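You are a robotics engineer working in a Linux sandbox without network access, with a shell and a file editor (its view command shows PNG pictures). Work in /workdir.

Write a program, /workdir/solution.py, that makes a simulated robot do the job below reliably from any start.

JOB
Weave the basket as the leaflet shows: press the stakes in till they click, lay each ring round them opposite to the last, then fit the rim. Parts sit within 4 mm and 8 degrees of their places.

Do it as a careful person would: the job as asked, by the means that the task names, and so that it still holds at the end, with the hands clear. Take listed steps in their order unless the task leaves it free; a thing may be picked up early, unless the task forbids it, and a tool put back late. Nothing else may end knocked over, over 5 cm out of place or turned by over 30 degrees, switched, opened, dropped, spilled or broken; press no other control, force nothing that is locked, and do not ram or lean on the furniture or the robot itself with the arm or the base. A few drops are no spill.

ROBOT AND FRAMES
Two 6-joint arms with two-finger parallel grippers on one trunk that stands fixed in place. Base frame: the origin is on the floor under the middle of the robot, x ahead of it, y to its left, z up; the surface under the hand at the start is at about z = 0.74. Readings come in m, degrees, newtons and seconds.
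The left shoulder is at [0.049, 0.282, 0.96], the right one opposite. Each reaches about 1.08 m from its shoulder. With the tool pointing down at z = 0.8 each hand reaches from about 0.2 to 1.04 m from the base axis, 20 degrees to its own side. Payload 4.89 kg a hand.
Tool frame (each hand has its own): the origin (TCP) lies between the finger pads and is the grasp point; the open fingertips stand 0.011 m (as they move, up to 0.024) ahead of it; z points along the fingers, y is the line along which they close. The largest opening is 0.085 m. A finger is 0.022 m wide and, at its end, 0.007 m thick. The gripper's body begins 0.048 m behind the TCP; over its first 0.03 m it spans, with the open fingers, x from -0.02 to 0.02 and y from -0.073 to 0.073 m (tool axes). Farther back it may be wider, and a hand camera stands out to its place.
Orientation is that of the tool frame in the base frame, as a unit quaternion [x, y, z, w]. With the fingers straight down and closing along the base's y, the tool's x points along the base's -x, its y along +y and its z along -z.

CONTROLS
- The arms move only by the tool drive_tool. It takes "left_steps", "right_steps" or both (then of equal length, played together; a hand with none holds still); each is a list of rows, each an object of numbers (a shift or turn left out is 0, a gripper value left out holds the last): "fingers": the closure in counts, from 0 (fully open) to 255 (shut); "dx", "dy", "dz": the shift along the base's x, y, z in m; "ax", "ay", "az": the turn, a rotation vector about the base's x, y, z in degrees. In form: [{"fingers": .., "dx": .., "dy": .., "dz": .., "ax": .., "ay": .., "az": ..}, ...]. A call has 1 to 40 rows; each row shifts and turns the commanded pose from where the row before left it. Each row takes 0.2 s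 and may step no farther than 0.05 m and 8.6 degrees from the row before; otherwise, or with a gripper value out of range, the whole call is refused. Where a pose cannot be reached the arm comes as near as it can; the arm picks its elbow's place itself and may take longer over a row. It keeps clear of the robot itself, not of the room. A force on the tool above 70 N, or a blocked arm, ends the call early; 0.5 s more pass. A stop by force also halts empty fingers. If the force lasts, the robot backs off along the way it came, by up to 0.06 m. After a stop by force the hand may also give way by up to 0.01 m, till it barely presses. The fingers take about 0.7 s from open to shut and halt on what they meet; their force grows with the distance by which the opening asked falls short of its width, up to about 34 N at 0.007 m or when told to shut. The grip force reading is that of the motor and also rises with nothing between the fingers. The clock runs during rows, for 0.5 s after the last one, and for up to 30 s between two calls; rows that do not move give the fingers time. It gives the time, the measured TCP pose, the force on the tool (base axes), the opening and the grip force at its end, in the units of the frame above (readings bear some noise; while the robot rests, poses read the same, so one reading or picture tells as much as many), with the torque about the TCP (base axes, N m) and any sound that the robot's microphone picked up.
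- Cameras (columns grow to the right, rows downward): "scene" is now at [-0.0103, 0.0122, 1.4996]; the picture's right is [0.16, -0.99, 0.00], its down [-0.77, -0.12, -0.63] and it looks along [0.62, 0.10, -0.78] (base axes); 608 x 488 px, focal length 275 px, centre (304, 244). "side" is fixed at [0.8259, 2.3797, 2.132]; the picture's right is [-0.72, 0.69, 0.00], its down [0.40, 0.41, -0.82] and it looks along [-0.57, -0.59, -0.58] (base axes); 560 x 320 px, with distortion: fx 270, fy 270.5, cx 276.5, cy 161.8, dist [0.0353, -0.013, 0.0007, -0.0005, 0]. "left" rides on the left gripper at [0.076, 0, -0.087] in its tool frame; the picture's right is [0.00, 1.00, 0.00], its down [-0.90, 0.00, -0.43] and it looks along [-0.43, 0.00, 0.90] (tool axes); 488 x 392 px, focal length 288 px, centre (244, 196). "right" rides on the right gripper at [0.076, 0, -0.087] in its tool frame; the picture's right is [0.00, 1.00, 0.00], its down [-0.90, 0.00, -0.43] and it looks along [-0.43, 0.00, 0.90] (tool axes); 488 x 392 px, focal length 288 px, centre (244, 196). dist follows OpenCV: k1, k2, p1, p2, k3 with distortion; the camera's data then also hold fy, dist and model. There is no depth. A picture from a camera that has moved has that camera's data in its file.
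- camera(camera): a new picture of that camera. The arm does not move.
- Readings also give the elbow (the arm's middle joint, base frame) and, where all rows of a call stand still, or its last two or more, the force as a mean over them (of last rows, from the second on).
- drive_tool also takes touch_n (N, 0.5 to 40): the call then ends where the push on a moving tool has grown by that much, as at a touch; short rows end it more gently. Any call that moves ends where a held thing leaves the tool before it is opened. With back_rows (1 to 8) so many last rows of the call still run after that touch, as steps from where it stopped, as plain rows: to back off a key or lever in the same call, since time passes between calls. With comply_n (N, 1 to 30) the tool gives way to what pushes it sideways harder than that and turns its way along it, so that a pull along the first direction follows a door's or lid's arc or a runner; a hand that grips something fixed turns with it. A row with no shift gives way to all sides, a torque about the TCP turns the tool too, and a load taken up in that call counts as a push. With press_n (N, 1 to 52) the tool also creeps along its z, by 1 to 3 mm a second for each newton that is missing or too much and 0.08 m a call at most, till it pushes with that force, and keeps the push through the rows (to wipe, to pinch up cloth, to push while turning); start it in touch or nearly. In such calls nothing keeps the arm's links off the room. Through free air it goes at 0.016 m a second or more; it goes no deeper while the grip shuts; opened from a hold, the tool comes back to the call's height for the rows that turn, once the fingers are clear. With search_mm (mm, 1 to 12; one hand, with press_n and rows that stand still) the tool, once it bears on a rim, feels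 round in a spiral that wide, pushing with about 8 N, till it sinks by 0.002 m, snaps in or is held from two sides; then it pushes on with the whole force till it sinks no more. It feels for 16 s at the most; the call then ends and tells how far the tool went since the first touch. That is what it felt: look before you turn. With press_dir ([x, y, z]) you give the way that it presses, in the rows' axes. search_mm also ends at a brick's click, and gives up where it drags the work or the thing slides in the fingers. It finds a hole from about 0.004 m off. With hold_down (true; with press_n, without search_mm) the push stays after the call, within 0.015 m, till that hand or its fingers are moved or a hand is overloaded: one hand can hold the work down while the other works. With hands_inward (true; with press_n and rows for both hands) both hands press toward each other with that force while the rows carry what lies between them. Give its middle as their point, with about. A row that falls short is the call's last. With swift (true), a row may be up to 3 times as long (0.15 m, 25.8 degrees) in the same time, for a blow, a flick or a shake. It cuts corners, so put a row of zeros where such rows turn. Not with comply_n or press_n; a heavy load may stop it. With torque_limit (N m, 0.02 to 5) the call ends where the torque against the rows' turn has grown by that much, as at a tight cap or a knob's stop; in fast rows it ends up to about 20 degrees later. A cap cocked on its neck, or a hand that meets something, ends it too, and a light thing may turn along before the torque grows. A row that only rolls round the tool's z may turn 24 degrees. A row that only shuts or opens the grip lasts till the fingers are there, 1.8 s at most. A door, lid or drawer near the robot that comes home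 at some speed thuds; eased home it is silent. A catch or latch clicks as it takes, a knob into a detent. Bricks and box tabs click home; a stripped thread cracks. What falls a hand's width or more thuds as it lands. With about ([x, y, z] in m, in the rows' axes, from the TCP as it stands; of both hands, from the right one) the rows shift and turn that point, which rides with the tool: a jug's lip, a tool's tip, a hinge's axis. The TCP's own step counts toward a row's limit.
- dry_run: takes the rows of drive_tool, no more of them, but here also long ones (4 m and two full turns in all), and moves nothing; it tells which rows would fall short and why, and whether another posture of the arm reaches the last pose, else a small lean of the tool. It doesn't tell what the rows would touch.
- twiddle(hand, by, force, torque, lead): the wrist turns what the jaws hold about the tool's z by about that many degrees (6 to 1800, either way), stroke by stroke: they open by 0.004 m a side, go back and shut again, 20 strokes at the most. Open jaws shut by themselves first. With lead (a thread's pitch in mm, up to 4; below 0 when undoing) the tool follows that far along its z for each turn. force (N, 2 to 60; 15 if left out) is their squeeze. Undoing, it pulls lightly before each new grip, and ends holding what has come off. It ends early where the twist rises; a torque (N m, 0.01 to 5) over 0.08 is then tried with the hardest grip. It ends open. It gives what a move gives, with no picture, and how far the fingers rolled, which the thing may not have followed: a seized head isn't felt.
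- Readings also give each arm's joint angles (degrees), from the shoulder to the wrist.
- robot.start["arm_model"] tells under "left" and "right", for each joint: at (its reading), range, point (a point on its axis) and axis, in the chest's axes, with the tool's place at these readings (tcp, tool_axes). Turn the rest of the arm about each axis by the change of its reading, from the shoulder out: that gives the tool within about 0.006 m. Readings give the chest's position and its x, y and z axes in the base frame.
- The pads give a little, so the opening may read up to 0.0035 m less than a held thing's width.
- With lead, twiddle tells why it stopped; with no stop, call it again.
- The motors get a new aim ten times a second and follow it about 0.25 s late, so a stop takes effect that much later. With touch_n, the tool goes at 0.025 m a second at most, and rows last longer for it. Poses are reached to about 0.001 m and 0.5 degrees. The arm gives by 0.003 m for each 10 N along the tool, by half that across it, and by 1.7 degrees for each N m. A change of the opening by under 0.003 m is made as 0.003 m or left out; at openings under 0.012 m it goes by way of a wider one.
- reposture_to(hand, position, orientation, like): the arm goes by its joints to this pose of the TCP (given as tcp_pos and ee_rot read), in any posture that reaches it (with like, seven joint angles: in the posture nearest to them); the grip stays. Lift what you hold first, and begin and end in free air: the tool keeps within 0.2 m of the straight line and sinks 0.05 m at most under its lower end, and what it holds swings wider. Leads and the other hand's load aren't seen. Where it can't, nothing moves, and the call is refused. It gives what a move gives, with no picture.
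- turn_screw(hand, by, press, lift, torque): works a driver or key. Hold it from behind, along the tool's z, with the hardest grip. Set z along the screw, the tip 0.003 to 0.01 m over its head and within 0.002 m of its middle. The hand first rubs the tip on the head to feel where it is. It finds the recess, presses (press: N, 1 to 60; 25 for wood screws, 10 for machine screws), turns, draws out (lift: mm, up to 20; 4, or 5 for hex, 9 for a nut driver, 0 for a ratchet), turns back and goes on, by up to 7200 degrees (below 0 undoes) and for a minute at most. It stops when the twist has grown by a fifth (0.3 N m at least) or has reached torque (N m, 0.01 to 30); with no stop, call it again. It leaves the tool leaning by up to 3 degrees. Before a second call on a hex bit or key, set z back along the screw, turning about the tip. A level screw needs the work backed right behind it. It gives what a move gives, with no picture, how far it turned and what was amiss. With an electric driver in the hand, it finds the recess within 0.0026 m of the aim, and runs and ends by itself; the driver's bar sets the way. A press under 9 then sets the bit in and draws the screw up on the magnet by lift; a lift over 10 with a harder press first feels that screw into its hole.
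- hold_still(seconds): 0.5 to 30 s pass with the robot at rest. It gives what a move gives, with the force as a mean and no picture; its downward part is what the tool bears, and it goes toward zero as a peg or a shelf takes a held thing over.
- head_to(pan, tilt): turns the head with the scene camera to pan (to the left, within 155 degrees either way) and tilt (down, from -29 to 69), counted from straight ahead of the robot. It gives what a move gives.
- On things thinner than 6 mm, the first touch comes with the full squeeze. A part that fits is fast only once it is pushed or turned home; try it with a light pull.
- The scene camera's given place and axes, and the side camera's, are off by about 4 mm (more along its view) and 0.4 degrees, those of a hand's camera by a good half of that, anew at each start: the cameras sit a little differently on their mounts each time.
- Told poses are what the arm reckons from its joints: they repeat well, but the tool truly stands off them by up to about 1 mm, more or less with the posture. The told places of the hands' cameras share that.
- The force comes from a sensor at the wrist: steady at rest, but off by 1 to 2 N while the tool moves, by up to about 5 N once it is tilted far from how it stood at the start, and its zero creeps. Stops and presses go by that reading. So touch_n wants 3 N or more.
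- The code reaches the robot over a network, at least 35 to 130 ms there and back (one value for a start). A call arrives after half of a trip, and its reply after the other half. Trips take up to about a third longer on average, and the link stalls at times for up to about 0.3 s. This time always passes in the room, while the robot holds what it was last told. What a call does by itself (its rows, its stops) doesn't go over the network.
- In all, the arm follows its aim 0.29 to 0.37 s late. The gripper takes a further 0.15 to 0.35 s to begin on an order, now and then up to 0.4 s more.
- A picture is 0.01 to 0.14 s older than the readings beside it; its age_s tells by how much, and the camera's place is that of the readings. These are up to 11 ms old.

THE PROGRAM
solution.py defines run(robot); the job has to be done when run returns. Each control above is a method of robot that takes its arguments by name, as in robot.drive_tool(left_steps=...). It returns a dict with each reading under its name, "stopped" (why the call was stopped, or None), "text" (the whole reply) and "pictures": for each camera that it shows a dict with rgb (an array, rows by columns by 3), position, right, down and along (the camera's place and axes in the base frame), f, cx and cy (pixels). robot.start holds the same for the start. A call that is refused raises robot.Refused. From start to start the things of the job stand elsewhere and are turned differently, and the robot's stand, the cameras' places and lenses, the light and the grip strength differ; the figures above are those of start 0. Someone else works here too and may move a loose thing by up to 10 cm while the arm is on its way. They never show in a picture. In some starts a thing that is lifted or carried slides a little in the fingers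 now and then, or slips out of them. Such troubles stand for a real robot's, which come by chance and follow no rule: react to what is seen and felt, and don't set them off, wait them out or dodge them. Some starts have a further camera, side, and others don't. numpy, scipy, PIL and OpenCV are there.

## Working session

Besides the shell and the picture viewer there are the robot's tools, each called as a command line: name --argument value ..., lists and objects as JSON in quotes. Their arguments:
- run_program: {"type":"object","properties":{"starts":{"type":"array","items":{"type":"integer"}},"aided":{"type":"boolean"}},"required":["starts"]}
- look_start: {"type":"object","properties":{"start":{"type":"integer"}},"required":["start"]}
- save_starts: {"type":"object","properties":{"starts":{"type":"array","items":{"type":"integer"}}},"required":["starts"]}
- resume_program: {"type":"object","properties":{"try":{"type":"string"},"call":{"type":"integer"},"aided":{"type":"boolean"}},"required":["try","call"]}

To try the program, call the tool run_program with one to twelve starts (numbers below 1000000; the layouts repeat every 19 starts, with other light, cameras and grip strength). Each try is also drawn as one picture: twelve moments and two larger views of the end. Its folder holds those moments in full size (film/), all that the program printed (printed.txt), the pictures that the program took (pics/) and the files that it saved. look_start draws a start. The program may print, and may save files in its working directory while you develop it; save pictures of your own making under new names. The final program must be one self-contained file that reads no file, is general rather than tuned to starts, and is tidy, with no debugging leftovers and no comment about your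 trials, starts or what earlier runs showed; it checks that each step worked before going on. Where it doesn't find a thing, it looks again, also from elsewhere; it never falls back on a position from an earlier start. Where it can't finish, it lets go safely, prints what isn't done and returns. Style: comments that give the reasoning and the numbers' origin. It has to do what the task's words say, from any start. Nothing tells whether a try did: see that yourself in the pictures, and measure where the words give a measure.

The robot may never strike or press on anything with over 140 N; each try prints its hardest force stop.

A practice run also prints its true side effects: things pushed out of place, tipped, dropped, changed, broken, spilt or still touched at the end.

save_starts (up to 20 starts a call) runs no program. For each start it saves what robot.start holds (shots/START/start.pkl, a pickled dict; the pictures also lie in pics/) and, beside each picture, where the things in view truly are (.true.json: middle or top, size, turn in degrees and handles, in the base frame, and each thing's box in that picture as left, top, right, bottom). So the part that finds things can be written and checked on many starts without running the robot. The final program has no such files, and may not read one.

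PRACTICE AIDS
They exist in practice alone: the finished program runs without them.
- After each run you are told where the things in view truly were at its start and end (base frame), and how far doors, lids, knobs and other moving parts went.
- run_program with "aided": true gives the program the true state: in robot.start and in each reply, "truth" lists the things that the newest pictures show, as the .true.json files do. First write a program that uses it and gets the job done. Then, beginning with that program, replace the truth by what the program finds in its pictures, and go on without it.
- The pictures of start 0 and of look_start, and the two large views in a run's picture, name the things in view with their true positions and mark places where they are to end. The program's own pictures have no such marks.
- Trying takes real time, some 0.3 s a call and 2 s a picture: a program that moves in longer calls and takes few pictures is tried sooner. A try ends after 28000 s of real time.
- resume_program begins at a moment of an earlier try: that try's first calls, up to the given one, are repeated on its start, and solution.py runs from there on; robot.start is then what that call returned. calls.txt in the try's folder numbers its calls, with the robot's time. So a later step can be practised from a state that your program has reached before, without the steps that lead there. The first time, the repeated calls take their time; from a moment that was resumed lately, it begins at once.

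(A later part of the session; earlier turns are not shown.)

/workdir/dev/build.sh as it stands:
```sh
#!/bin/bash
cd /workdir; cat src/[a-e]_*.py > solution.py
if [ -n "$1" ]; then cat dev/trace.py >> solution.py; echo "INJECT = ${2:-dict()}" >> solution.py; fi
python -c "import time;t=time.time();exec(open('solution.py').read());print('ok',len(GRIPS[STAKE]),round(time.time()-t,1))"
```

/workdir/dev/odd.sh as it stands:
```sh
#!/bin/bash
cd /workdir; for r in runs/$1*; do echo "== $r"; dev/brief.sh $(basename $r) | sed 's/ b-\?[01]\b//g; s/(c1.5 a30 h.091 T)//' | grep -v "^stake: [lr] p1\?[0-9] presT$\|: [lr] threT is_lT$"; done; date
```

run_program --starts '[62,44,50,57]' --aided true

```text
start 62: the program ran to its end; ended at 534 s after 244 calls; force stops 0; side effects: none; picture: runs/027_start62/film.png
truly, at the start (base frame, m): orange wavy ring middle [0.669, 0.151, 0.745], turned -92.0 degrees; orange wavy ring middle [0.69, -0.247, 0.745], turned -45.0 degrees; white wavy ring middle [0.881, 0.291, 0.745], turned -93.0 degrees; green wavy ring middle [0.81, -0.122, 0.745], turned -52.0 degrees; green wavy ring middle [0.583, -0.048, 0.745], turned -111.0 degrees; white wavy ring middle [0.69, 0.283, 0.745], turned -38.0 degrees; orange wavy ring middle [0.81, -0.247, 0.745], turned -97.0 degrees; orange wavy ring middle [0.834, 0.17, 0.745], turned 13.0 degrees; basket rim middle [0.895, 0.021, 0.744], turned -80.0 degrees; rolled paper stake middle [0.908, -0.137, 0.802], turned 90.0 degrees; rolled paper stake middle [0.908, -0.177, 0.802], turned 90.0 degrees; rolled paper stake middle [0.908, -0.217, 0.802], turned 90.0 degrees; rolled paper stake middle [0.908, -0.257, 0.801], turned 90.0 degrees; rolled paper stake middle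 [0.952, -0.137, 0.802], turned 90.0 degrees; rolled paper stake middle [0.952, -0.177, 0.802], turned 90.0 degrees; rolled paper stake middle [0.952, -0.217, 0.802], turned 90.0 degrees
truly, at the end (base frame, m): orange wavy ring middle [0.669, 0.151, 0.745], turned -92.0 degrees; orange wavy ring middle [0.69, -0.247, 0.745], turned -45.0 degrees; white wavy ring middle [0.881, 0.291, 0.745], turned -93.0 degrees; green wavy ring middle [0.81, -0.122, 0.745], turned -52.0 degrees; green wavy ring middle [0.583, -0.048, 0.745], turned -111.0 degrees; white wavy ring middle [0.69, 0.283, 0.745], turned -38.0 degrees; orange wavy ring middle [0.81, -0.247, 0.745], turned -97.0 degrees; orange wavy ring middle [0.834, 0.17, 0.745], turned 13.0 degrees; basket rim middle [0.896, 0.021, 0.744], turned -80.0 degrees; rolled paper stake middle [0.727, 0.046, 0.812], turned 136.0 degrees; rolled paper stake middle [0.755, 0.058, 0.812], turned 151.0 degrees; rolled paper stake middle [0.756, -0.022, 0.812], turned 120.0 degrees; rolled paper stake middle [0.715, 0.018, 0.812], turned 166.0 degrees; rolled paper stake middle [0.783, 0.047, 0.812], turned 17.0 degrees; tea light body middle [0.67, -0.497, 0.747], turned -90.0 degrees; yellow painting t-shirt middle [0.662, 0.746, 0.772], its own corners (two of the hem, then the upper outer ends) [[0.741, 0.751, 0.741], [0.669, 0.742, 0.741], [0.612, 0.845, 0.741], [0.716, 0.67, 0.741]], the middle of its top edge [0.578, 0.769, 0.745], 20% lying open
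The stake slipped from the fingers.
SLIPPED [0.794  0.0191 0.877 ] 0.0
The stake slipped from the fingers.
The stake slipped from the fingers.
The stake slipped from the fingers.
Done: eight stakes clicked in; eight rings and the rim seen in their places.
{'drive': 198, 'pick': 12, 'poke': 6, 'injected': 4, 'seek': 4, 'hunt': 4, 'gauge': 1} cpu 56

start 44: the program ran to its end; ended at 448 s after 216 calls; force stops 0; side effects: none; picture: runs/027_start44/film.png
truly, at the start (base frame, m): orange wavy ring middle [0.625, 0.152, 0.745], turned -97.0 degrees; orange wavy ring middle [0.624, -0.248, 0.745], turned -51.0 degrees; white wavy ring middle [0.782, 0.292, 0.745], turned -87.0 degrees; green wavy ring middle [0.764, -0.118, 0.745], turned -169.0 degrees; green wavy ring middle [0.567, -0.089, 0.745], turned -120.0 degrees; white wavy ring middle [0.603, 0.281, 0.745], turned -26.0 degrees; orange wavy ring middle [0.757, -0.256, 0.745], turned -93.0 degrees; orange wavy ring middle [0.802, 0.155, 0.745], turned -70.0 degrees; basket rim middle [0.847, 0.016, 0.744], turned -81.0 degrees; rolled paper stake middle [0.858, -0.137, 0.802], turned 90.0 degrees; rolled paper stake middle [0.858, -0.177, 0.802], turned 90.0 degrees; rolled paper stake middle [0.858, -0.217, 0.802], turned 90.0 degrees; rolled paper stake middle [0.858, -0.257, 0.801], turned 90.0 degrees; rolled paper stake middle [0.902, -0.137, 0.802], turned 90.0 degrees; rolled paper stake middle [0.902, -0.177, 0.802], turned 90.0 degrees; rolled paper stake middle [0.902, -0.217, 0.802], turned 90.0 degrees
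truly, at the end (base frame, m): orange wavy ring middle [0.625, 0.152, 0.745], turned -97.0 degrees; orange wavy ring middle [0.624, -0.248, 0.745], turned -51.0 degrees; white wavy ring middle [0.782, 0.292, 0.745], turned -87.0 degrees; green wavy ring middle [0.764, -0.118, 0.745], turned -169.0 degrees; green wavy ring middle [0.567, -0.089, 0.745], turned -120.0 degrees; white wavy ring middle [0.603, 0.281, 0.745], turned -26.0 degrees; orange wavy ring middle [0.757, -0.256, 0.745], turned -93.0 degrees; orange wavy ring middle [0.802, 0.155, 0.745], turned -70.0 degrees; basket rim middle [0.847, 0.016, 0.744], turned -81.0 degrees; rolled paper stake middle [0.678, 0.047, 0.812], turned 135.0 degrees; rolled paper stake middle [0.706, 0.058, 0.812], turned 143.0 degrees; rolled paper stake middle [0.677, -0.01, 0.812], turned -166.0 degrees; rolled paper stake middle [0.746, 0.017, 0.812], turned -151.0 degrees; rolled paper stake middle [0.666, 0.018, 0.812], turned 164.0 degrees; rolled paper stake middle [0.734, 0.046, 0.812], turned 159.0 degrees; rolled paper stake middle [0.733, -0.011, 0.812], turned 156.0 degrees
The stake slipped from the fingers.
The stake slipped from the fingers.
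The stake slipped from the fingers.
Done: eight stakes clicked in; eight rings and the rim seen in their places.
{'drive': 177, 'pick': 11, 'poke': 6, 'injected': 4, 'seek': 3, 'hunt': 3, 'gauge': 1} cpu 43

start 50: the program ran to its end; ended at 459 s after 208 calls; force stops 0; side effects: none; picture: runs/027_start50/film.png
truly, at the start (base frame, m): orange wavy ring middle [0.485, 0.212, 0.745], turned -74.0 degrees; orange wavy ring middle [0.539, -0.15, 0.745], turned -51.0 degrees; white wavy ring middle [0.713, 0.385, 0.745], turned -83.0 degrees; green wavy ring middle [0.71, -0.022, 0.745], turned -52.0 degrees; green wavy ring middle [0.478, 0.046, 0.745], turned 130.0 degrees; white wavy ring middle [0.556, 0.366, 0.745], turned -67.0 degrees; orange wavy ring middle [0.689, -0.153, 0.745], turned -94.0 degrees; orange wavy ring middle [0.71, 0.257, 0.745], turned -45.0 degrees; basket rim middle [0.808, 0.117, 0.744], turned -88.0 degrees; rolled paper stake middle [0.808, -0.038, 0.802], turned 90.0 degrees; rolled paper stake middle [0.808, -0.078, 0.802], turned 90.0 degrees; rolled paper stake middle [0.808, -0.118, 0.802], turned 90.0 degrees; rolled paper stake middle [0.808, -0.158, 0.801], turned 90.0 degrees; rolled paper stake middle [0.852, -0.077, 0.802], turned 90.0 degrees; rolled paper stake middle [0.852, -0.117, 0.802], turned 90.0 degrees; rolled paper stake middle [0.852, -0.158, 0.801], turned 90.0 degrees
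truly, at the end (base frame, m): orange wavy ring middle [0.485, 0.212, 0.745], turned -74.0 degrees; orange wavy ring middle [0.539, -0.15, 0.745], turned -51.0 degrees; white wavy ring middle [0.713, 0.385, 0.745], turned -83.0 degrees; green wavy ring middle [0.71, -0.022, 0.745], turned -52.0 degrees; green wavy ring middle [0.478, 0.046, 0.745], turned 130.0 degrees; white wavy ring middle [0.556, 0.366, 0.745], turned -67.0 degrees; orange wavy ring middle [0.689, -0.153, 0.745], turned -94.0 degrees; orange wavy ring middle [0.71, 0.257, 0.745], turned -45.0 degrees; basket rim middle [0.808, 0.117, 0.744], turned -88.0 degrees; rolled paper stake middle [0.627, 0.145, 0.812], turned 53.0 degrees; rolled paper stake middle [0.655, 0.158, 0.812], turned 136.0 degrees; rolled paper stake middle [0.684, 0.09, 0.812], turned 91.0 degrees; rolled paper stake middle [0.695, 0.118, 0.812], turned 26.0 degrees; rolled paper stake middle [0.615, 0.117, 0.812], turned 166.0 degrees; rolled paper stake middle [0.683, 0.146, 0.812], turned 60.0 degrees; rolled paper stake middle [0.628, 0.089, 0.812], turned 63.0 degrees
The stake slipped from the fingers.
The stake slipped from the fingers.
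The stake slipped from the fingers.
The stake slipped from the fingers.
Done: eight stakes clicked in; eight rings and the rim seen in their places.
{'drive': 170, 'pick': 12, 'injected': 6, 'seek': 4, 'hunt': 4, 'poke': 2} cpu 53

start 57: the program ran to its end; ended at 438 s after 197 calls; force stops 0; side effects: none; picture: runs/027_start57/film.png
truly, at the start (base frame, m): orange wavy ring middle [0.413, 0.153, 0.745], turned -90.0 degrees; orange wavy ring middle [0.54, -0.148, 0.745], turned -45.0 degrees; white wavy ring middle [0.708, 0.388, 0.745], turned -82.0 degrees; green wavy ring middle [0.66, -0.022, 0.745], turned -52.0 degrees; green wavy ring middle [0.505, -0.016, 0.745], turned -96.0 degrees; white wavy ring middle [0.531, 0.283, 0.745], turned -3.0 degrees; orange wavy ring middle [0.66, -0.147, 0.745], turned -97.0 degrees; orange wavy ring middle [0.66, 0.257, 0.745], turned -45.0 degrees; basket rim middle [0.76, 0.117, 0.744], turned -80.0 degrees; rolled paper stake middle [0.758, -0.038, 0.802], turned 90.0 degrees; rolled paper stake middle [0.758, -0.078, 0.802], turned 90.0 degrees; rolled paper stake middle [0.758, -0.118, 0.802], turned 90.0 degrees; rolled paper stake middle [0.758, -0.158, 0.801], turned 90.0 degrees; rolled paper stake middle [0.802, -0.038, 0.802], turned 90.0 degrees; rolled paper stake middle [0.802, -0.077, 0.802], turned 90.0 degrees; rolled paper stake middle [0.802, -0.117, 0.802], turned 90.0 degrees
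truly, at the end (base frame, m): orange wavy ring middle [0.413, 0.153, 0.745], turned -90.0 degrees; orange wavy ring middle [0.54, -0.148, 0.745], turned -45.0 degrees; white wavy ring middle [0.708, 0.388, 0.745], turned -82.0 degrees; green wavy ring middle [0.66, -0.022, 0.745], turned -52.0 degrees; green wavy ring middle [0.505, -0.016, 0.745], turned -96.0 degrees; white wavy ring middle [0.531, 0.283, 0.745], turned -3.0 degrees; orange wavy ring middle [0.66, -0.147, 0.745], turned -97.0 degrees; orange wavy ring middle [0.66, 0.257, 0.745], turned -45.0 degrees; basket rim middle [0.76, 0.117, 0.744], turned -80.0 degrees; rolled paper stake middle [0.578, 0.146, 0.812], turned 73.0 degrees; rolled paper stake middle [0.606, 0.157, 0.812], turned 74.0 degrees; rolled paper stake middle [0.576, 0.089, 0.812], turned 89.0 degrees; rolled paper stake middle [0.605, 0.077, 0.812], turned 116.0 degrees; rolled paper stake middle [0.565, 0.118, 0.812], turned 161.0 degrees; rolled paper stake middle [0.634, 0.145, 0.812], turned 59.0 degrees; rolled paper stake middle [0.645, 0.116, 0.812], turned 73.0 degrees
The stake slipped from the fingers.
The stake slipped from the fingers.
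The stake slipped from the fingers.
Done: eight stakes clicked in; eight rings and the rim seen in their places.
{'drive': 162, 'pick': 11, 'poke': 4, 'injected': 4, 'seek': 3, 'hunt': 3} cpu 43
```

```bash
cd /workdir && dev/odd.sh 027; for r in 62 44 50 57; do echo "== $r"; grep -c snap runs/027_start$r/log.txt; done; grep -n -A32 "INJECTED DROP hole kind 2" runs/027_start62/log.txt | cut -c1-190 | head -90
```

```text
== runs/027_start44
stake: r DROP H.80t180 @[.704 .058 .811] t0 y96 r presT
stake: r p0 p0 GT presT
stake: r DROP presT
stake: r presT
stake: r DROP H.70t180 @[.732 -.011 .811] t0 y91 r presT
stake: r DROP H.58t177 @[.704 -.022 .811] t0 y139 r presT
== runs/027_start50
stake: r DROP H.47t64 @[.626 .146 .810] t0 y171 l presT
stake: l DROP presT
stake: l presT
stake: l DROP H.80t180 @[.683 .09 .810] t0 y56 l presT
stake: l DROP H.83t0 @[.626 .090 .810] t0 y154 l presT
stake: l DROP H.69t179 @[.695 .118 .810] t0 y62 l presT
stake: r DROP presT
== runs/027_start57
stake: r presT
stake: r presT
stake: r DROP H.54t61 @[.565 .117 .810] t0 y112 l presT
stake: l DROP presT
stake: l presT
stake: l DROP H.63t171 @[.603 .076 .810] t0 y-156 l presT
stake: l DROP H.54t172 @[.632 .087 .810] t0 y163 l presT
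== runs/027_start62
stake: r presT
stake: r DROP H.84t179 @[.783 .045 .810] t0 y-160 l presT
stake: r presT
stake: r DROP SLIP[.794 .019 .877] H.97t85 @[.839 -.033 .747] t85 y-91 r(c.5 a60 h.074 T) p0 GT presT
stake: r DROP H.75t180 @[.754 -.021 .810] t1 y110 r presT
stake: r DROP H.85t0 @[.783 -.009 .810] t0 y160 r presT
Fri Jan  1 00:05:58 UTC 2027
== 62
8
== 44
8
== 50
8
== 57
8
148:    INJECTED DROP hole kind 2
149-    drive t294 right {} [0.7942 0.0181 0.8849] w 0.0 [-0.4, -0.7, -0.4]  
150-    SLIPPED [0.794  0.0191 0.877 ]
151-    drive t296 right {'touch_n': 5} [0.794  0.0191 0.877 ] w 0.0 [-0.4, 0.2, 0.5]  
152-  !press_in Slipped()
153-  drive t298 right {} [0.7943 0.0182 0.8771] w 0.018 [-0.5, 0.1, 0.5]  
154-  >seek <stake [0.794  0.0191 0.8278] t0 y-168 astray>
155-    look 26
156-    look 27
157-    look 28
158-    look 29
159-    look 30
160-    >follow_base (V26, V27, V28, V29, V30) = P[0.7546 0.0181 0.7671] y-0 t0
161-    >sightings <stake [0.794  0.0191 0.8278] t0 y-168 astray> (V26, V27, V28, V29, V30) [0.794  0.0191 0.7391]
162-      >hunt = ((P[0.8405 0.0198 0.7434] y-11 t85, 0.977), (P[0.8405 0.0198 0.7434] y89 t86, 0.977), (P[0.8405 0.0198 0.7434] y-87 t86, 0.976), (P[0.8405 0.0198 0.7434] y89 t86, 0.976), (
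163-    <sightings = ((P[0.8405 0.0198 0.7434] y-11 t85, 0.357, (V26, V27, V28, V29, V30)), (P[0.8405 0.0198 0.7434] y89 t86, 0.357, (V26, V27, V28, V29, V30))) [10s]
164-  <seek = False [11s]
165-  >pick <stake [ 0.8394 -0.0335  0.7476] t85 y-91> P[ 0.04   0.    -0.012] y0 t0
166-    >plan = (right, G(pinch[0.     0.     0.0215] w0.007 c0.5 a60 h0.074 True), P[ 0.8388 -0.0632  0.7686] y-91 t155, P[ 0.04   0.    -0.012] y105 t0)
167-    >confirm <stake [ 0.8394 -0.0335  0.7476] t85 y-91>
168-      look 32
169-    <confirm = True
170-    >plan = (right, G(pinch[0.     0.     0.0215] w0.007 c0.5 a60 h0.074 True), P[ 0.8388 -0.0631  0.7686] y-91 t154, P[ 0.04   0.    -0.012] y105 t0)
171-    drive t343 right {'touch_n': 4} [ 0.8385 -0.0633  0.7668] w 0.0175 [-0.2, 0.9, 1.0]  
172-    drive t347 right {} [ 0.8393 -0.0635  0.7663] w 0.0067 [-0.4, -0.2, 0.3]  
173-  <pick = P[ 0.04   0.    -0.012] y105 t0
174-  >press_in <stake [ 0.8395 -0.0334  0.7476] t86 y-91> P[ 0.04   0.    -0.012] y105 t0
175-    >lowest_way = (P[ 0.8393 -0.0635  0.8671] y-91 t154, P[0.7989 0.0024 0.8671] y104 t120)
176-    drive t360 right {'touch_n': 5} [0.7998 0.0016 0.8587] w 0.0067 [0.3, -0.5, -1.0]  
177-    look 33
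178-    >follow_base (V33) = P[0.7543 0.0184 0.7671] y-0 t0
179-    >gauge <stake [ 0.8395 -0.0334  0.7476] t86 y-91> P[0.7943 0.018  0.7551] y105 t0
180-      >poke <stake [ 0.8395 -0.0334  0.7476] t86 y-91> P[0.8023 0.018  0.7551] y105 t0
```

```bash
cd /workdir && rm -rf /tmp/src_027 && cp -r src /tmp/src_027 && dev/build.sh dev "dict(stake=.25,ring=.25,rim=.5,budget=900)"
```

```text
ok 753 1.0
```

run_program --starts '[45,51,58]' --aided true

```text
start 45: the program ran to its end; ended at 1163 s after 469 calls; force stops 0; side effects: none; picture: runs/028_start45/film.png
truly, at the start (base frame, m): orange wavy ring middle [0.609, 0.124, 0.745], turned -119.0 degrees; orange wavy ring middle [0.69, -0.247, 0.745], turned -45.0 degrees; white wavy ring middle [0.814, 0.286, 0.745], turned -78.0 degrees; green wavy ring middle [0.81, -0.122, 0.745], turned -52.0 degrees; green wavy ring middle [0.681, -0.109, 0.745], turned -95.0 degrees; white wavy ring middle [0.655, 0.271, 0.745], turned -40.0 degrees; orange wavy ring middle [0.81, -0.247, 0.745], turned -97.0 degrees; orange wavy ring middle [0.832, 0.158, 0.745], turned -58.0 degrees; basket rim middle [0.91, 0.014, 0.744], turned -89.0 degrees; rolled paper stake middle [0.908, -0.177, 0.802], turned 90.0 degrees; rolled paper stake middle [0.908, -0.217, 0.802], turned 90.0 degrees; rolled paper stake middle [0.908, -0.257, 0.801], turned 90.0 degrees; rolled paper stake middle [0.952, -0.177, 0.802], turned 90.0 degrees; rolled paper stake middle [0.952, -0.217, 0.802], turned 90.0 degrees; rolled paper stake middle [0.952, -0.257, 0.801], turned 90.0 degrees; coin cell middle [0.67, -0.427, 0.756], turned -90.0 degrees
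truly, at the end (base frame, m): orange wavy ring middle [0.609, 0.124, 0.745], turned -119.0 degrees; orange wavy ring middle [0.69, -0.247, 0.745], turned -45.0 degrees; white wavy ring middle [0.814, 0.286, 0.745], turned -78.0 degrees; green wavy ring middle [0.81, -0.122, 0.745], turned -52.0 degrees; green wavy ring middle [0.681, -0.109, 0.745], turned -95.0 degrees; white wavy ring middle [0.655, 0.271, 0.745], turned -40.0 degrees; orange wavy ring middle [0.81, -0.247, 0.745], turned -97.0 degrees; orange wavy ring middle [0.832, 0.158, 0.745], turned -58.0 degrees; basket rim middle [0.91, 0.014, 0.744], turned -89.0 degrees; rolled paper stake middle [0.726, 0.045, 0.812], turned 91.0 degrees; rolled paper stake middle [0.755, 0.057, 0.812], turned 151.0 degrees; rolled paper stake middle [0.783, 0.046, 0.812], turned 60.0 degrees; rolled paper stake middle [0.795, 0.018, 0.812], turned -149.0 degrees; rolled paper stake middle [0.715, 0.017, 0.812], turned 166.0 degrees; rolled paper stake middle [0.965, -0.078, 0.744], turned 39.0 degrees; rolled paper stake middle [0.727, -0.011, 0.812], turned -164.0 degrees
The stake slipped from the fingers.
The stake slipped from the fingers.
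Stopped: no hand can get at the stake.  Not fitted: stake, orange ring, orange ring, white ring, green ring, green ring, white ring, orange ring, orange ring, rim
{'drive': 309, 'pick': 17, 'injected': 2, 'seek': 9, 'hunt': 28, 'set_aside': 1, 'gauge': 1, 'poke': 8} cpu 278

start 51: the program ran to its end; ended at 690 s after 347 calls; force stops 0; side effects: none; picture: runs/028_start51/film.png
truly, at the start (base frame, m): orange wavy ring middle [0.5, 0.116, 0.745], turned -132.0 degrees; orange wavy ring middle [0.47, -0.139, 0.745], turned -15.0 degrees; white wavy ring middle [0.726, 0.332, 0.745], turned -84.0 degrees; green wavy ring middle [0.71, -0.072, 0.745], turned -52.0 degrees; green wavy ring middle [0.59, -0.072, 0.745], turned -90.0 degrees; white wavy ring middle [0.52, 0.326, 0.745], turned -33.0 degrees; orange wavy ring middle [0.719, -0.192, 0.745], turned -90.0 degrees; orange wavy ring middle [0.747, 0.208, 0.745], turned -41.0 degrees; basket rim middle [0.81, 0.067, 0.744], turned -80.0 degrees; rolled paper stake middle [0.808, -0.168, 0.802], turned 90.0 degrees; rolled paper stake middle [0.808, -0.208, 0.801], turned 90.0 degrees; rolled paper stake middle [0.852, -0.127, 0.802], turned 90.0 degrees; rolled paper stake middle [0.852, -0.167, 0.802], turned 90.0 degrees; rolled paper stake middle [0.852, -0.208, 0.801], turned 90.0 degrees; coin cell middle [0.57, -0.377, 0.756], turned -90.0 degrees; flame cap middle [0.57, -0.308, 0.755], turned 90.0 degrees
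truly, at the end (base frame, m): orange wavy ring middle [0.656, 0.068, 0.773], turned -91.0 degrees; orange wavy ring middle [0.656, 0.067, 0.832], turned 1.0 degrees; white wavy ring middle [0.655, 0.068, 0.822], turned -134.0 degrees; green wavy ring middle [0.655, 0.067, 0.813], turned 1.0 degrees; green wavy ring middle [0.655, 0.067, 0.803], turned -45.0 degrees; white wavy ring middle [0.656, 0.068, 0.793], turned 0.0 degrees; orange wavy ring middle [0.657, 0.067, 0.783], turned -134.0 degrees; orange wavy ring middle [0.655, 0.067, 0.842], turned -45.0 degrees; basket rim middle [0.655, 0.068, 0.851], turned -45.0 degrees; rolled paper stake middle [0.627, 0.095, 0.812], turned 61.0 degrees; rolled paper stake middle [0.655, 0.107, 0.812], turned 150.0 degrees; rolled paper stake middle [0.627, 0.038, 0.812], turned -164.0 degrees; rolled paper stake middle [0.656, 0.027, 0.812], turned 121.0 degrees; rolled paper stake middle [0.615, 0.067, 0.812], turned 165.0 degrees; rolled paper stake middle [0.683, 0.096, 0.812], turned 166.0 degrees; rolled paper stake middle [0.695, 0.067, 0.812], turned 134.0 degrees
SLIPPED [0.6959 0.0655 0.9046] 0.0
The stake slipped from the fingers.
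The orange ring slipped from the fingers.
Done: eight stakes clicked in; eight rings and the rim seen in their places.
{'drive': 288, 'pick': 19, 'poke': 7, 'seek': 2, 'hunt': 1, 'injected': 1} cpu 33

start 58: the program ran to its end; ended at 1018 s after 481 calls; force stops 0; side effects: none; picture: runs/028_start58/film.png
truly, at the start (base frame, m): orange wavy ring middle [0.575, 0.146, 0.745], turned -78.0 degrees; orange wavy ring middle [0.59, -0.247, 0.745], turned -45.0 degrees; white wavy ring middle [0.71, 0.283, 0.745], turned -83.0 degrees; green wavy ring middle [0.71, -0.122, 0.745], turned -52.0 degrees; green wavy ring middle [0.493, -0.026, 0.745], turned -67.0 degrees; white wavy ring middle [0.59, 0.283, 0.745], turned -38.0 degrees; orange wavy ring middle [0.715, -0.249, 0.745], turned -97.0 degrees; orange wavy ring middle [0.71, 0.158, 0.745], turned -45.0 degrees; basket rim middle [0.81, 0.018, 0.744], turned -80.0 degrees; rolled paper stake middle [0.808, -0.137, 0.802], turned 90.0 degrees; rolled paper stake middle [0.808, -0.177, 0.802], turned 90.0 degrees; rolled paper stake middle [0.808, -0.217, 0.802], turned 90.0 degrees; rolled paper stake middle [0.808, -0.257, 0.801], turned 90.0 degrees; rolled paper stake middle [0.852, -0.137, 0.802], turned 90.0 degrees; rolled paper stake middle [0.852, -0.177, 0.802], turned 90.0 degrees; rolled paper stake middle [0.852, -0.217, 0.802], turned 90.0 degrees
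truly, at the end (base frame, m): orange wavy ring middle [0.656, 0.017, 0.773], turned -179.0 degrees; orange wavy ring middle [0.657, 0.018, 0.783], turned -43.0 degrees; white wavy ring middle [0.655, 0.018, 0.822], turned -44.0 degrees; green wavy ring middle [0.654, 0.017, 0.813], turned -89.0 degrees; green wavy ring middle [0.656, 0.017, 0.803], turned -44.0 degrees; white wavy ring middle [0.655, 0.019, 0.793], turned -87.0 degrees; orange wavy ring middle [0.654, 0.017, 0.832], turned -89.0 degrees; orange wavy ring middle [0.655, 0.019, 0.842], turned -44.0 degrees; basket rim middle [0.655, 0.018, 0.851], turned -89.0 degrees; rolled paper stake middle [0.626, 0.046, 0.812], turned 136.0 degrees; rolled paper stake middle [0.654, 0.058, 0.812], turned 87.0 degrees; rolled paper stake middle [0.627, -0.011, 0.812], turned -164.0 degrees; rolled paper stake middle [0.656, -0.022, 0.812], turned 121.0 degrees; rolled paper stake middle [0.615, 0.017, 0.812], turned 167.0 degrees; rolled paper stake middle [0.683, 0.047, 0.812], turned 105.0 degrees; rolled paper stake middle [0.695, 0.019, 0.812], turned -164.0 degrees
The stake slipped from the fingers.
The stake slipped from the fingers.
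The orange ring slipped from the fingers.
The white ring slipped from the fingers.
The orange ring slipped from the fingers.
Done: eight stakes clicked in; eight rings and the rim seen in their places.
{'drive': 385, 'pick': 25, 'poke': 12, 'injected': 5, 'seek': 8, 'hunt': 5, 'gauge': 3, 'set_aside': 1} cpu 81
```

```bash
cd /workdir && dev/odd.sh 028; grep -n "install\|>pick\|<pick\|>plan\|shove\|set_aside\|INJECTED\|<confirm\|<seek\|!seek" runs/028_start45/log.txt | cut -c1-200 | tail -75
```

```text
== runs/028_start45
stake: r DROP H.95t91 @[.894 -.045 .743] t90 y137 r(c1.5 a75 h.019 F) nopick aside H.93t90 @[.553 -.037 .743] t90 y-0 r(c1.0 a45 h.074 T) p-1 GT presT
stake: r presT
stake: r DROP H.59t64 H.61t167 H.92t91 @[.968 -.080 .743] t90 y129 noplan SHOVE noplan nopick H.92t90 @[.967 -.080 .743] t90 y129 noplan SHOVE noplan nopick H.90t90 @[.792 -.047 .75] t152 y59 r(c.5 a165 h.019 F) r(c.7 a165 h.008 F) nopick H.92t91 @[.968 -.080 .743] t90 y130 noplan SHOVE noplan Trouble('no hand can get at the stake')
stake: r presT
stake: r b2 p11 presT
stake: H.90t90 H.91t91 H.53t135 H.59t52 H.58t72 H.58t25 H.55t60 H.62t114 l(c.5 a135 h.019 F) gone nopick H.70t167 @[.771 -.038 .768] t167 y-45 r(c.3 a135 h.041 F) gone nopick H.57t178 H.92t91 H.50t136 H.59t32 H.51t48 H.50t122 H.57t139 H.57t84 H.51t69 H.51t38 H.53t66 @[.967 -.080 .743] t90 y129 noplan SHOVE noplan Trouble('no hand can get at the stake')
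== runs/028_start51
stake: r presT
stake: r presT
stake: r presT
stake: r SLIP[.695 .065 .904] H.76t180 @[.695 .066 .810] t0 y2 r presT
stake: r presT
orange ring: l DROP @[.704 -.122 .749] t0 y-12 l threT is_lT
== runs/028_start58
stake: r presT
stake: r DROP H.94t90 @[.751 -.087 .743] t90 y122 r(c1.2 a60 h.096 T) p-1 GT presT
stake: r p0 p-1 GT presT
stake: r DROP H.81t106 @[.908 -.177 .758] t106 y-1 r(c.3 a120 h.041 F) nopick H.89t107 @[.908 -.177 .756] t107 y-0 r(c.0 a105 h.074 F) r(c.9 a105 h.030 F) nopick aside H.94t90 @[.486 -.150 .743] t90 y0 r(c1.0 a60 h.074 T) gone nopick H.92t90 @[.425 -.046 .743] t90 y-14 r(c1.3 a45 h.041 T) p1 GT presT
stake: r presT
stake: r presT
stake: r presT
orange ring: l DROP @[.594 .118 .749] t0 y10 l threT is_lT
white ring: l DROP @[.590 .276 .749] t0 y-39 l threT is_lT
orange ring: r DROP @[.714 -.215 .749] t0 y-4 r threT is_lT
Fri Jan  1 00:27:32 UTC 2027
132:>install <stake [ 0.9529 -0.1382  0.799 ] t0 y0>
133:  >pick <stake [ 0.9529 -0.1382  0.799 ] t0 y0> P[-0.04   0.    -0.012] y0 t0
134:    >plan = (right, G(pinch[0.003 0.    0.012] w0.007 c1.5 a30 h0.091 True), P[ 0.9496 -0.1373  0.848 ] y-15 t150, P[-0.04   0.    -0.012] y60 t0)
137:  <pick = P[-0.04   0.    -0.012] y60 t0
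149:<install = None
150:>install <stake [ 0.953  -0.1782  0.799 ] t0 y0>
151:  >pick <stake [ 0.953  -0.1782  0.799 ] t0 y0> P[ 0.0283  0.0283 -0.012 ] y0 t0
152:    >plan = (right, G(pinch[0.003 0.    0.012] w0.007 c0.0 a15 h0.091 True), P[ 0.9529 -0.1784  0.8485] y60 t165, P[ 0.0283  0.0283 -0.012 ] y-45 t0)
155:  <pick = P[ 0.0283  0.0283 -0.012 ] y-45 t0
159:    INJECTED DROP [ 0.9279 -0.1463  0.9453]
186:  <seek = False [26s]
187:  >pick <stake [ 0.968  -0.0808  0.743 ] t90 y129> P[ 0.0283  0.0283 -0.012 ] y0 t0
188:    >plan = None
189:    >shove <stake [ 0.968  -0.0808  0.743 ] t90 y129> P[ 0.0283  0.0283 -0.012 ] y0 t0
190:      >plan = None
191:    <shove = None
192:  <pick = None
202:  <seek = False [10s]
203:  >pick <stake [ 0.9671 -0.0802  0.743 ] t90 y129> P[ 0.0283  0.0283 -0.012 ] y0 t0
204:    >plan = None
205:    >shove <stake [ 0.9671 -0.0802  0.743 ] t90 y129> P[ 0.0283  0.0283 -0.012 ] y0 t0
206:      >plan = None
207:    <shove = None
208:  <pick = None
217:  <seek = False [8s]
218:  >pick <stake [ 0.7928 -0.0471  0.75  ] t152 y59> P[ 0.0283  0.0283 -0.012 ] y0 t0
219:    >plan = (right, G(pinch[0.    0.    0.014] w0.007 c0.5 a165 h0.019 False), P[ 0.7844 -0.0661  0.7934] y18 t159, None)
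222:    <confirm = True
223:    >plan = (right, G(pinch[0.    0.    0.014] w0.007 c0.7 a165 h0.008 False), P[ 0.7819 -0.0676  0.7968] y0 t157, None)
227:  <pick = None [3s]
238:  <seek = False [11s]
239:  >pick <stake [ 0.9682 -0.0804  0.743 ] t90 y130> P[ 0.0283  0.0283 -0.012 ] y0 t0
240:    >plan = None
241:    >shove <stake [ 0.9682 -0.0804  0.743 ] t90 y130> P[ 0.0283  0.0283 -0.012 ] y0 t0
242:      >plan = None
243:    !shove Trouble('no hand can get at the stake')
245:!install Trouble('no hand can get at the stake')
246:>install <stake [ 0.9091 -0.2183  0.799 ] t0 y0>
247:  >pick <stake [ 0.9091 -0.2183  0.799 ] t0 y0> P[ 0.0283  0.0283 -0.012 ] y0 t0
248:    >plan = (right, G(pinch[0.003 0.    0.012] w0.007 c0.0 a15 h0.091 True), P[ 0.9089 -0.2182  0.8485] y-15 t165, P[ 0.0283  0.0283 -0.012 ] y-45 t0)
251:  <pick = P[ 0.0283  0.0283 -0.012 ] y-45 t0
264:<install = None
265:>install <stake [ 0.9531 -0.2182  0.799 ] t0 y0>
266:  >pick <stake [ 0.9531 -0.2182  0.799 ] t0 y0> P[-0.0283 -0.0283 -0.012 ] y0 t0
267:    >plan = (right, G(pinch[0.003 0.    0.012] w0.007 c0.0 a15 h0.091 True), P[ 0.9529 -0.2181  0.8485] y-15 t165, P[-0.0283 -0.0283 -0.012 ] y90 t0)
270:  <pick = P[-0.0283 -0.0283 -0.012 ] y90 t0
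282:<install = None
283:>install <stake [ 0.9091 -0.2583  0.799 ] t0 y0>
284:  >pick <stake [ 0.9091 -0.2583  0.799 ] t0 y0> P[ 0.04   0.    -0.012] y0 t0
285:    >plan = (right, G(pinch[0.003 0.    0.012] w0.007 c0.0 a15 h0.091 True), P[ 0.909  -0.2582  0.8485] y-30 t165, P[ 0.04   0.    -0.012] y90 t0)
288:  <pick = P[ 0.04   0.    -0.012] y90 t0
301:<install = None
302:>install <stake [ 0.9531 -0.2582  0.799 ] t0 y0>
303:  >pick <stake [ 0.9531 -0.2582  0.799 ] t0 y0> P[-0.    -0.04  -0.012] y0 t0
304:    >plan = (right, G(pinch[0.003 0.    0.012] w0.007 c0.0 a15 h0.091 True), P[ 0.9529 -0.2582  0.8485] y0 t165, P[ 0.    -0.04  -0.012] y0 t0)
307:  <pick = P[ 0.    -0.04  -0.012] y0 t0
320:<install = None
321:>install <stake [ 0.9682 -0.0804  0.743 ] t90 y130 astray>
384:  <seek = False [68s]
385:  >pick <stake [0.6941 0.0485 0.7606] t114 y-91> P[ 0.0283 -0.0283 -0.012 ] y0 t0
386:    >plan = (left, G(pinch[0.    0.    0.014] w0.007 c0.5 a135 h0.019 False), P[0.6919 0.0854 0.7871] y-97 t155, None)
389:    <confirm = False
390:  <pick = None
401:  <seek = False [10s]
402:  >pick <stake [ 0.7718 -0.0383  0.7685] t167 y-45> P[ 0.0283 -0.0283 -0.012 ] y0 t0
403:    >plan = (right, G(pinch[0.    0.    0.014] w0.007 c0.3 a135 h0.041 False), P[ 0.7732 -0.0432  0.7924] y-60 t147, None) [4s]
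406:    <confirm = False
407:  <pick = None [4s]
494:  <seek = False [99s]
495:  >pick <stake [ 0.9679 -0.0806  0.743 ] t90 y129> P[ 0.0283 -0.0283 -0.012 ] y0 t0
496:    >plan = None
497:    >shove <stake [ 0.9679 -0.0806  0.743 ] t90 y129> P[ 0.0283 -0.0283 -0.012 ] y0 t0
498:      >plan = None
499:    !shove Trouble('no hand can get at the stake')
501:!install Trouble('no hand can get at the stake')
```

```bash
cd /workdir && cat src/d_plan.py
```

```text
# ------------------------------------------------------------------- grips

# held: the part's pose in the tool frame; pinch: where the pads touch it; width: of the
# part there; opening: before and after; cost: 0 for the surest; ready: whether the part
# can be put in the basket from this grip, or only be laid flat for a better one.
Grip = namedtuple("Grip", "held pinch width opening cost ready")
Plan = namedtuple("Plan", "arm grip tool seat")


def grip_at(point, axes, pinch, *rest):
    """The grip in which the pads' point pinch lies on the part's point, with these tool axes."""
    return Grip(Pose(point - axes @ pinch, axes).inverse(), Pose(pinch), *rest)


def hand_boxes(width, opening):
    """What the hand sweeps between two openings: x, |y|, z from, then x, |y|, z to."""
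    near, y, tip = 500 * width, 500 * opening, 1000 * fingertip(width)
    return np.array([                                       # mm, from pictures of the hand
        (-11, near, tip - 38, 11, y + 7, tip),              # pad
        (-7, near, tip - 40, 7, y + 13.5, tip - 5),         # its back
        (-15, near + 2, tip - 57, 15, y + 36, tip - 40),    # knuckle
        (-7, near + 20, -97, 7, 65 + y / 4, -35),           # outer link
        (-20, 0, -98, 20, 42, -49),                         # palm
        (-57, 0, -125, 95, 17, -82),                        # cable box and camera
        (-42, 0, -290, 42, 42, -98),                        # body and wrist
    ]) / 1000


def gaps(tool, boxes, points):
    """How far the points near the hand are from each of its boxes; 0 inside."""
    local = tool.inverse()(points)
    local[:, 1] = np.abs(local[:, 1])
    local = local[((local > boxes[:, :3].min(0) - 0.02) & (local < boxes[:, 3:].max(0) + 0.02))
                  .all(1)]
    beyond = np.maximum(boxes[:, None, :3] - local, local - boxes[:, None, 3:])
    return np.linalg.norm(np.maximum(beyond, 0), axis=2)


def undersides(tool, boxes):
    """The height of each box's lowest corner."""
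    low = boxes[:, [0, 4, 2]] * [1, -1, 1]
    return tool.p[2] + np.minimum(low * tool.R[2], boxes[:, 3:] * tool.R[2]).sum(1)


def hidden(point, tool, bodies):
    """Whether one of the bodies stands between the hand's camera and the point."""
    return cKDTree(np.linspace(tool(CAMERA_AT), point, 60)).query(bodies)[0].min() < 0.004


def way_in(tool):
    """The steepest way down along the pads."""
    return unit(tool.R[2, 1] * tool.R[:, 1] - UP)


def pinches(line, count, breadth, height):
    """Grips on a band, at the first points of its middle line, that get it out of a corner.

    Rolled ones are for a part that hangs askew on the stakes; they reach 4 mm deeper."""
    grips = []
    for (point, out), side, roll, lean in itertools.product(
            zip(line[:count], outward_of(line)), (90, -90), range(-90, 91, 30), range(-54, 55, 18)):
        axes = turn("z", bearing(out) + side) @ turn("x", roll) @ hand_axes(0.0, lean)
        width = np.abs(heading(float(roll))) @ [breadth, height, 0]
        pinch = [-0.007 * np.sign(lean), 0, 0.0165 if roll else 0.0205]
        grips.append(grip_at(point - 0.003 * UP, axes, pinch, width, width + 0.012,
                             abs(lean) / 70 + abs(roll) / 90, False))
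    return grips


def ring_grips():
    # Across two lobes from outside, where the pads pass between the stakes, with the
    # fingertips 2.5 mm off the table.  Flat pads find the curved wall about 5 mm broad.
    return [grip_at(0.0215 * heading(45.0) - 0.0035 * UP, hand_axes(45.0), [0, 0, 0.010],
                    0.076, MAX_OPEN, 0.0, True)] + pinches(RING_LINE[::2], 12, 0.005, RING_H)


def rim_grips():
    # On the band between two holes, the fingertips 1.5 mm above its underside.
    return [grip_at(0.039 * heading(22.5) - 0.003 * UP, hand_axes(22.5 + side), [0, 0, 0.0207],
                    0.0216, 0.036, 0.0, True)
            for side in (90, -90)] + pinches(loop(0.039, 24), 3, 0.0216, RIM_H)


def stake_grips():
    # Only the pads' last 3 mm reach round a stake that lies on the table.  A grip is ready
    # where the foot points to the camera's side and the hand stays above the table once
    # the stake is upright.
    on_pads = (([0, 0, 0.014], 0.0), ([0, 0, 0.0215], 0.5),
               ([-0.0088, 0, 0.0223], 1.0), ([0.0088, 0, 0.0223], 1.0))
    return [grip_at(height * UP, hand_axes(0.0, lean), pinch, 0.007, 0.018,
                    cost + 10 * abs(height - 0.074), 10 < lean < 65)
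            for lean, (pinch, cost), height in itertools.product(
                range(-165, 180, 15), on_pads, np.arange(0.008, 0.1, 0.011))]


def roomy(shape, grips):
    """The grips in which the rest of the part stays clear of the links and the palm."""
    return [grip for grip in grips if 0.005 < gaps(
        Pose(), hand_boxes(grip.width, grip.opening)[3:], grip.held(shape.body)).min(initial=1.0)]


GRIPS = {STAKE: roomy(STAKE, stake_grips()), RIM: roomy(RIM, rim_grips()),
         **dict.fromkeys(RINGS.values(), roomy(RINGS["white"], ring_grips()))}
# An upright stake is taken just under its point, so that the knuckles clear its neighbours.
# The lean shows its foot to the camera and adds reach.
TOP_GRIPS = [grip_at(0.0906 * UP, hand_axes(0.0, lean), [0.003, 0, 0.012], 0.007, 0.018, cost, True)
             for lean, cost in ((15.0, 0.0), (30.0, 1.5))]
# Not grips, but planned like them: shut fingertips set down just off either end of a stake.
SHOVES = [grip_at(height * UP, turn("y", 90.0) @ hand_axes(yaw, lean),
                  [-0.009 * np.sign(lean), 0, 0.024], 0.0, 0.0, abs(lean) / 60, False)
          for height, yaw, lean in itertools.product(
              (-0.018, STAKE_L + 0.018), range(0, 360, 45), (0, 35, -35))]


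# ------------------------------------------------------------------- bench

class Part:
    """A loose part of the kit, in the pose in which it was last seen or let go."""

    def __init__(self, shape, pose, astray=False):
        self.shape, self.pose = shape, pose
        self.astray = astray    # it has to be sought, beginning near pose
        self.place = None       # its pose on the base, once it is fitted
        self.views = []         # pictures from several sides of how it lies
        self.missed = []        # points at which it seemed to lie, but did not
        self.failed = []        # tool poses in which it could not be grasped
        self.grip = self.held = None

    @property
    def middle(self):
        return self.pose(self.shape.face.mean(0))

    @property
    def standing(self):
        return self.shape is STAKE and self.pose.tilt < 4.0

    def stands_in(self, hole):
        return self.standing and level_distance(self.pose.p, hole) < 0.008


class Bench:
    """What is known to stand on the table."""

    def __init__(self, base):
        self.base, self.table = base, base.p[2] - BASE_H
        self.parts, self.clutter = [], np.zeros((0, 3))
        self.fixed = np.zeros((0, 3))
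        self.add_fixed(base, loop(BASE_R, 80), HOLE_DEPTH)
        self.add_fixed(base.shifted(-HOLE_DEPTH * UP), loop(STAND_R, 100), BASE_H - HOLE_DEPTH)

    def add_fixed(self, top, curve, height):
        # The top is set 1.5 mm low, since fingertips may touch it to get a thing off it.
        face = [curve * share - 0.0015 * UP for share in np.linspace(0.1, 1, 12)]
        walls = [curve - depth * UP for depth in np.arange(0.008, height, 0.007)]
        self.fixed = np.vstack([self.fixed, top(np.vstack(face + walls))])

    def on_table(self, point):
        return np.array([point[0], point[1], self.table])

    def bodies(self, but=None):
        """Points on the kit's fixed and loose things, but for one part."""
        return np.vstack([self.fixed] + [part.pose(part.shape.body) for part in self.parts
                                         if part is not but and not part.astray])

    def is_known(self, shape, pose):
        """Whether a known part that could be mistaken for this one has its middle there."""
        middle = Part(shape, pose).middle
        return any(np.linalg.norm(part.middle - middle) < 0.015 for part in self.parts
                   if not part.astray and (part.shape is STAKE) == (shape is STAKE))

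    def sift_clutter(self):
        """Drop the clutter that is only the kit's own things, whose true shape is known."""
        keep = cKDTree(self.bodies()[:, :2]).query(self.clutter[:, :2])[0] > 0.02
        for part in self.parts:
            keep &= part.astray | (level_distance(self.clutter, part.middle) > 0.03)
        self.clutter = self.clutter[keep]

    def risk(self, tool, boxes, bodies):
        """A cost for the hand's nearness to things; infinite where it would hit the kit.

        Clutter only counts as a cost, for its heights are overstated."""
        low = undersides(tool, boxes) - self.table
        if low[:2].min() < -0.0005 or low[2:].min() < 0.008:
            return np.inf
        room = gaps(tool, boxes, bodies).min(1, initial=0.02)
        if room.min() == 0:
            return np.inf
        brushed = (gaps(tool, boxes, self.clutter) < 0.008).any(0).sum()
        return (0.002 / (room + 0.001) - 0.002 / 0.021).sum() + 0.6 * np.log1p(brushed)

    def best_tool(self, arm, grip, poses, bodies, limit=np.inf, failed=(), watch=()):
        """Of the part's poses, the one that the arm serves best in this grip, and the cost.

        It shuns the tool poses that failed, and those that hide the points to watch."""
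        boxes, to_tool, options = hand_boxes(grip.width, grip.opening), grip.held.inverse(), []
        for pose in poses:
            tool = pose * to_tool
            # The hand comes from above: it leans 62 degrees at most, its pads' line 25.
            if tool.R[2, 2] < -0.47 and abs(tool.R[2, 1]) < 0.43:
                again = sum(np.linalg.norm(tool.p - f.p) < 0.015 and tool.angle_to(f) < 20
                            for f in failed)
                cost = max(arm.strain(tool), arm.strain(tool.shifted(0.04 * UP))) + 1.5 * again
                options.append((cost, pose, tool))
        least, best = limit, None
        for cost, pose, tool in sorted(options, key=lambda option: option[0]):
            if cost >= least:
                break
            cost += self.risk(tool, boxes, bodies)
            cost += 0.7 * sum(hidden(point, tool, bodies) for point in watch)
            above = tool.shifted(-0.04 * way_in(tool))
            if cost < least and self.risk(above, boxes, bodies) < np.inf:
                least, best = cost, pose
        return best, (least if best else np.inf)

    def plan(self, arms, part, place, grips):
        """Choose arm, grip, the tool's pose at the part, and the seat: where to let it go.

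        The first arm is preferred.  Place and seat are in the frame of the basket's base.
        The seat is None where the part had better be laid flat somewhere else first."""
        def alike(pose):
            return [pose.spun(a) for a in np.arange(0.0, 360.0, part.shape.period)]

        if part.shape is not STAKE:
            # The palm must stay off the stakes' points; the lower rings slide the rest.
            place = place.at_height(max(place.p[2], STAKE_L - HOLE_DEPTH - 0.0425))
        poses, bodies, least, best = alike(part.pose), self.bodies(part), np.inf, None
        detour = np.inf if part.standing else 4.0       # the cost of laying it down first
        watch = [self.base(place.at_height(0.007).p)] if part.shape is STAKE else []    # its hole
        for grip, arm in itertools.product(sorted(grips, key=lambda g: g.cost), arms):
            limit = least - grip.cost - (1.0 if grip.ready else detour)
            if limit <= 0:
                continue
            pose, cost = self.best_tool(arm, grip, poses, bodies, limit, part.failed)
            if pose:
                seats = alike(arm.base * place) if grip.ready else []
                turned, more = self.best_tool(arm, grip, seats, bodies, detour, watch=watch)
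                cost += grip.cost + min(more, detour) + 0.4 * arms.index(arm)
                if cost < least:
                    seat = turned and arm.base.inverse() * turned
                    least, best = cost, Plan(arm, grip, pose * grip.held.inverse(), seat)
        return best

    def resting_pose(self, arms, part, place):
        """A pose 2 cm above free table where the first arm can lay down the part it holds.

        If it can be had, it is one from which the next grasp leads straight to the place."""
        shape, arm, bodies = part.shape, arms[0], self.bodies(part)
        spots = np.array([self.on_table(self.base.p) + radius * heading(float(angle))
                          for radius in (0.15, 0.18, 0.21, 0.24) for angle in range(75, 286, 15)])
        spots = spots[level_distance(spots, part.middle) > 0.035]   # where it lay did not serve
        room = cKDTree(np.vstack([bodies, self.clutter])[:, :2]).query(spots[:, :2])[0]
        spots = spots[np.argsort(0.05 * level_distance(spots, arm.pose.p) - np.minimum(room, 0.1))]
        ready, poses = [grip for grip in GRIPS[shape] if grip.ready and grip.cost < 1.15], []
        for middle, yaw in itertools.product(spots[:4], np.arange(0.0, 360.0, 30.0)):
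            flat = shape.lying(middle, yaw)
            poses.append(self.best_tool(arm, part.grip, [
                flat.spun(spin).shifted(0.02 * UP) for spin in (0, 180)], bodies)[0])
            onward = poses[-1] and self.plan(arms, Part(shape, flat), place, ready)
            if onward and onward.seat:
                return poses[-1]
        # What is held too steeply to be laid flat is stood on its lower end.
        steep = arm.pose * part.held
        return next(filter(None, poses),
                    steep.shifted(spots[0] + 0.02 * UP - min(steep(shape.face), key=UP.dot)))

    def lowest_way(self, arm, part, goal):
        """The two ends of the lowest level way to goal that leaves room for hand and load.

        A part that slips out low down stays near and knocks nothing over."""
        things = np.vstack([self.bodies(part), self.clutter])
        tree, boxes = cKDTree(things), hand_boxes(part.grip.width, part.grip.width)
        load = part.held(part.shape.body)
        for z in np.arange(max(arm.pose.p[2] + 0.035, goal.p[2]), CLEAR_Z + 0.2, 0.012):
            ends = [arm.drawn_in(pose.at_height(z)) for pose in (arm.pose, goal)]
            way = ends[:1] + arm.path(*ends, 0.006)
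            lowest = min(tool(load)[:, 2].min() for tool in way)
            if lowest > CLEAR_Z - 0.02 or lowest > self.table + 0.02 and all(
                    tree.query(tool(load))[0].min() > 0.011
                    and gaps(tool, boxes, things).min(initial=1.0) > 0.008 for tool in way):
                return ends
        return arm.pose, goal.at_height(arm.pose.p[2])
```

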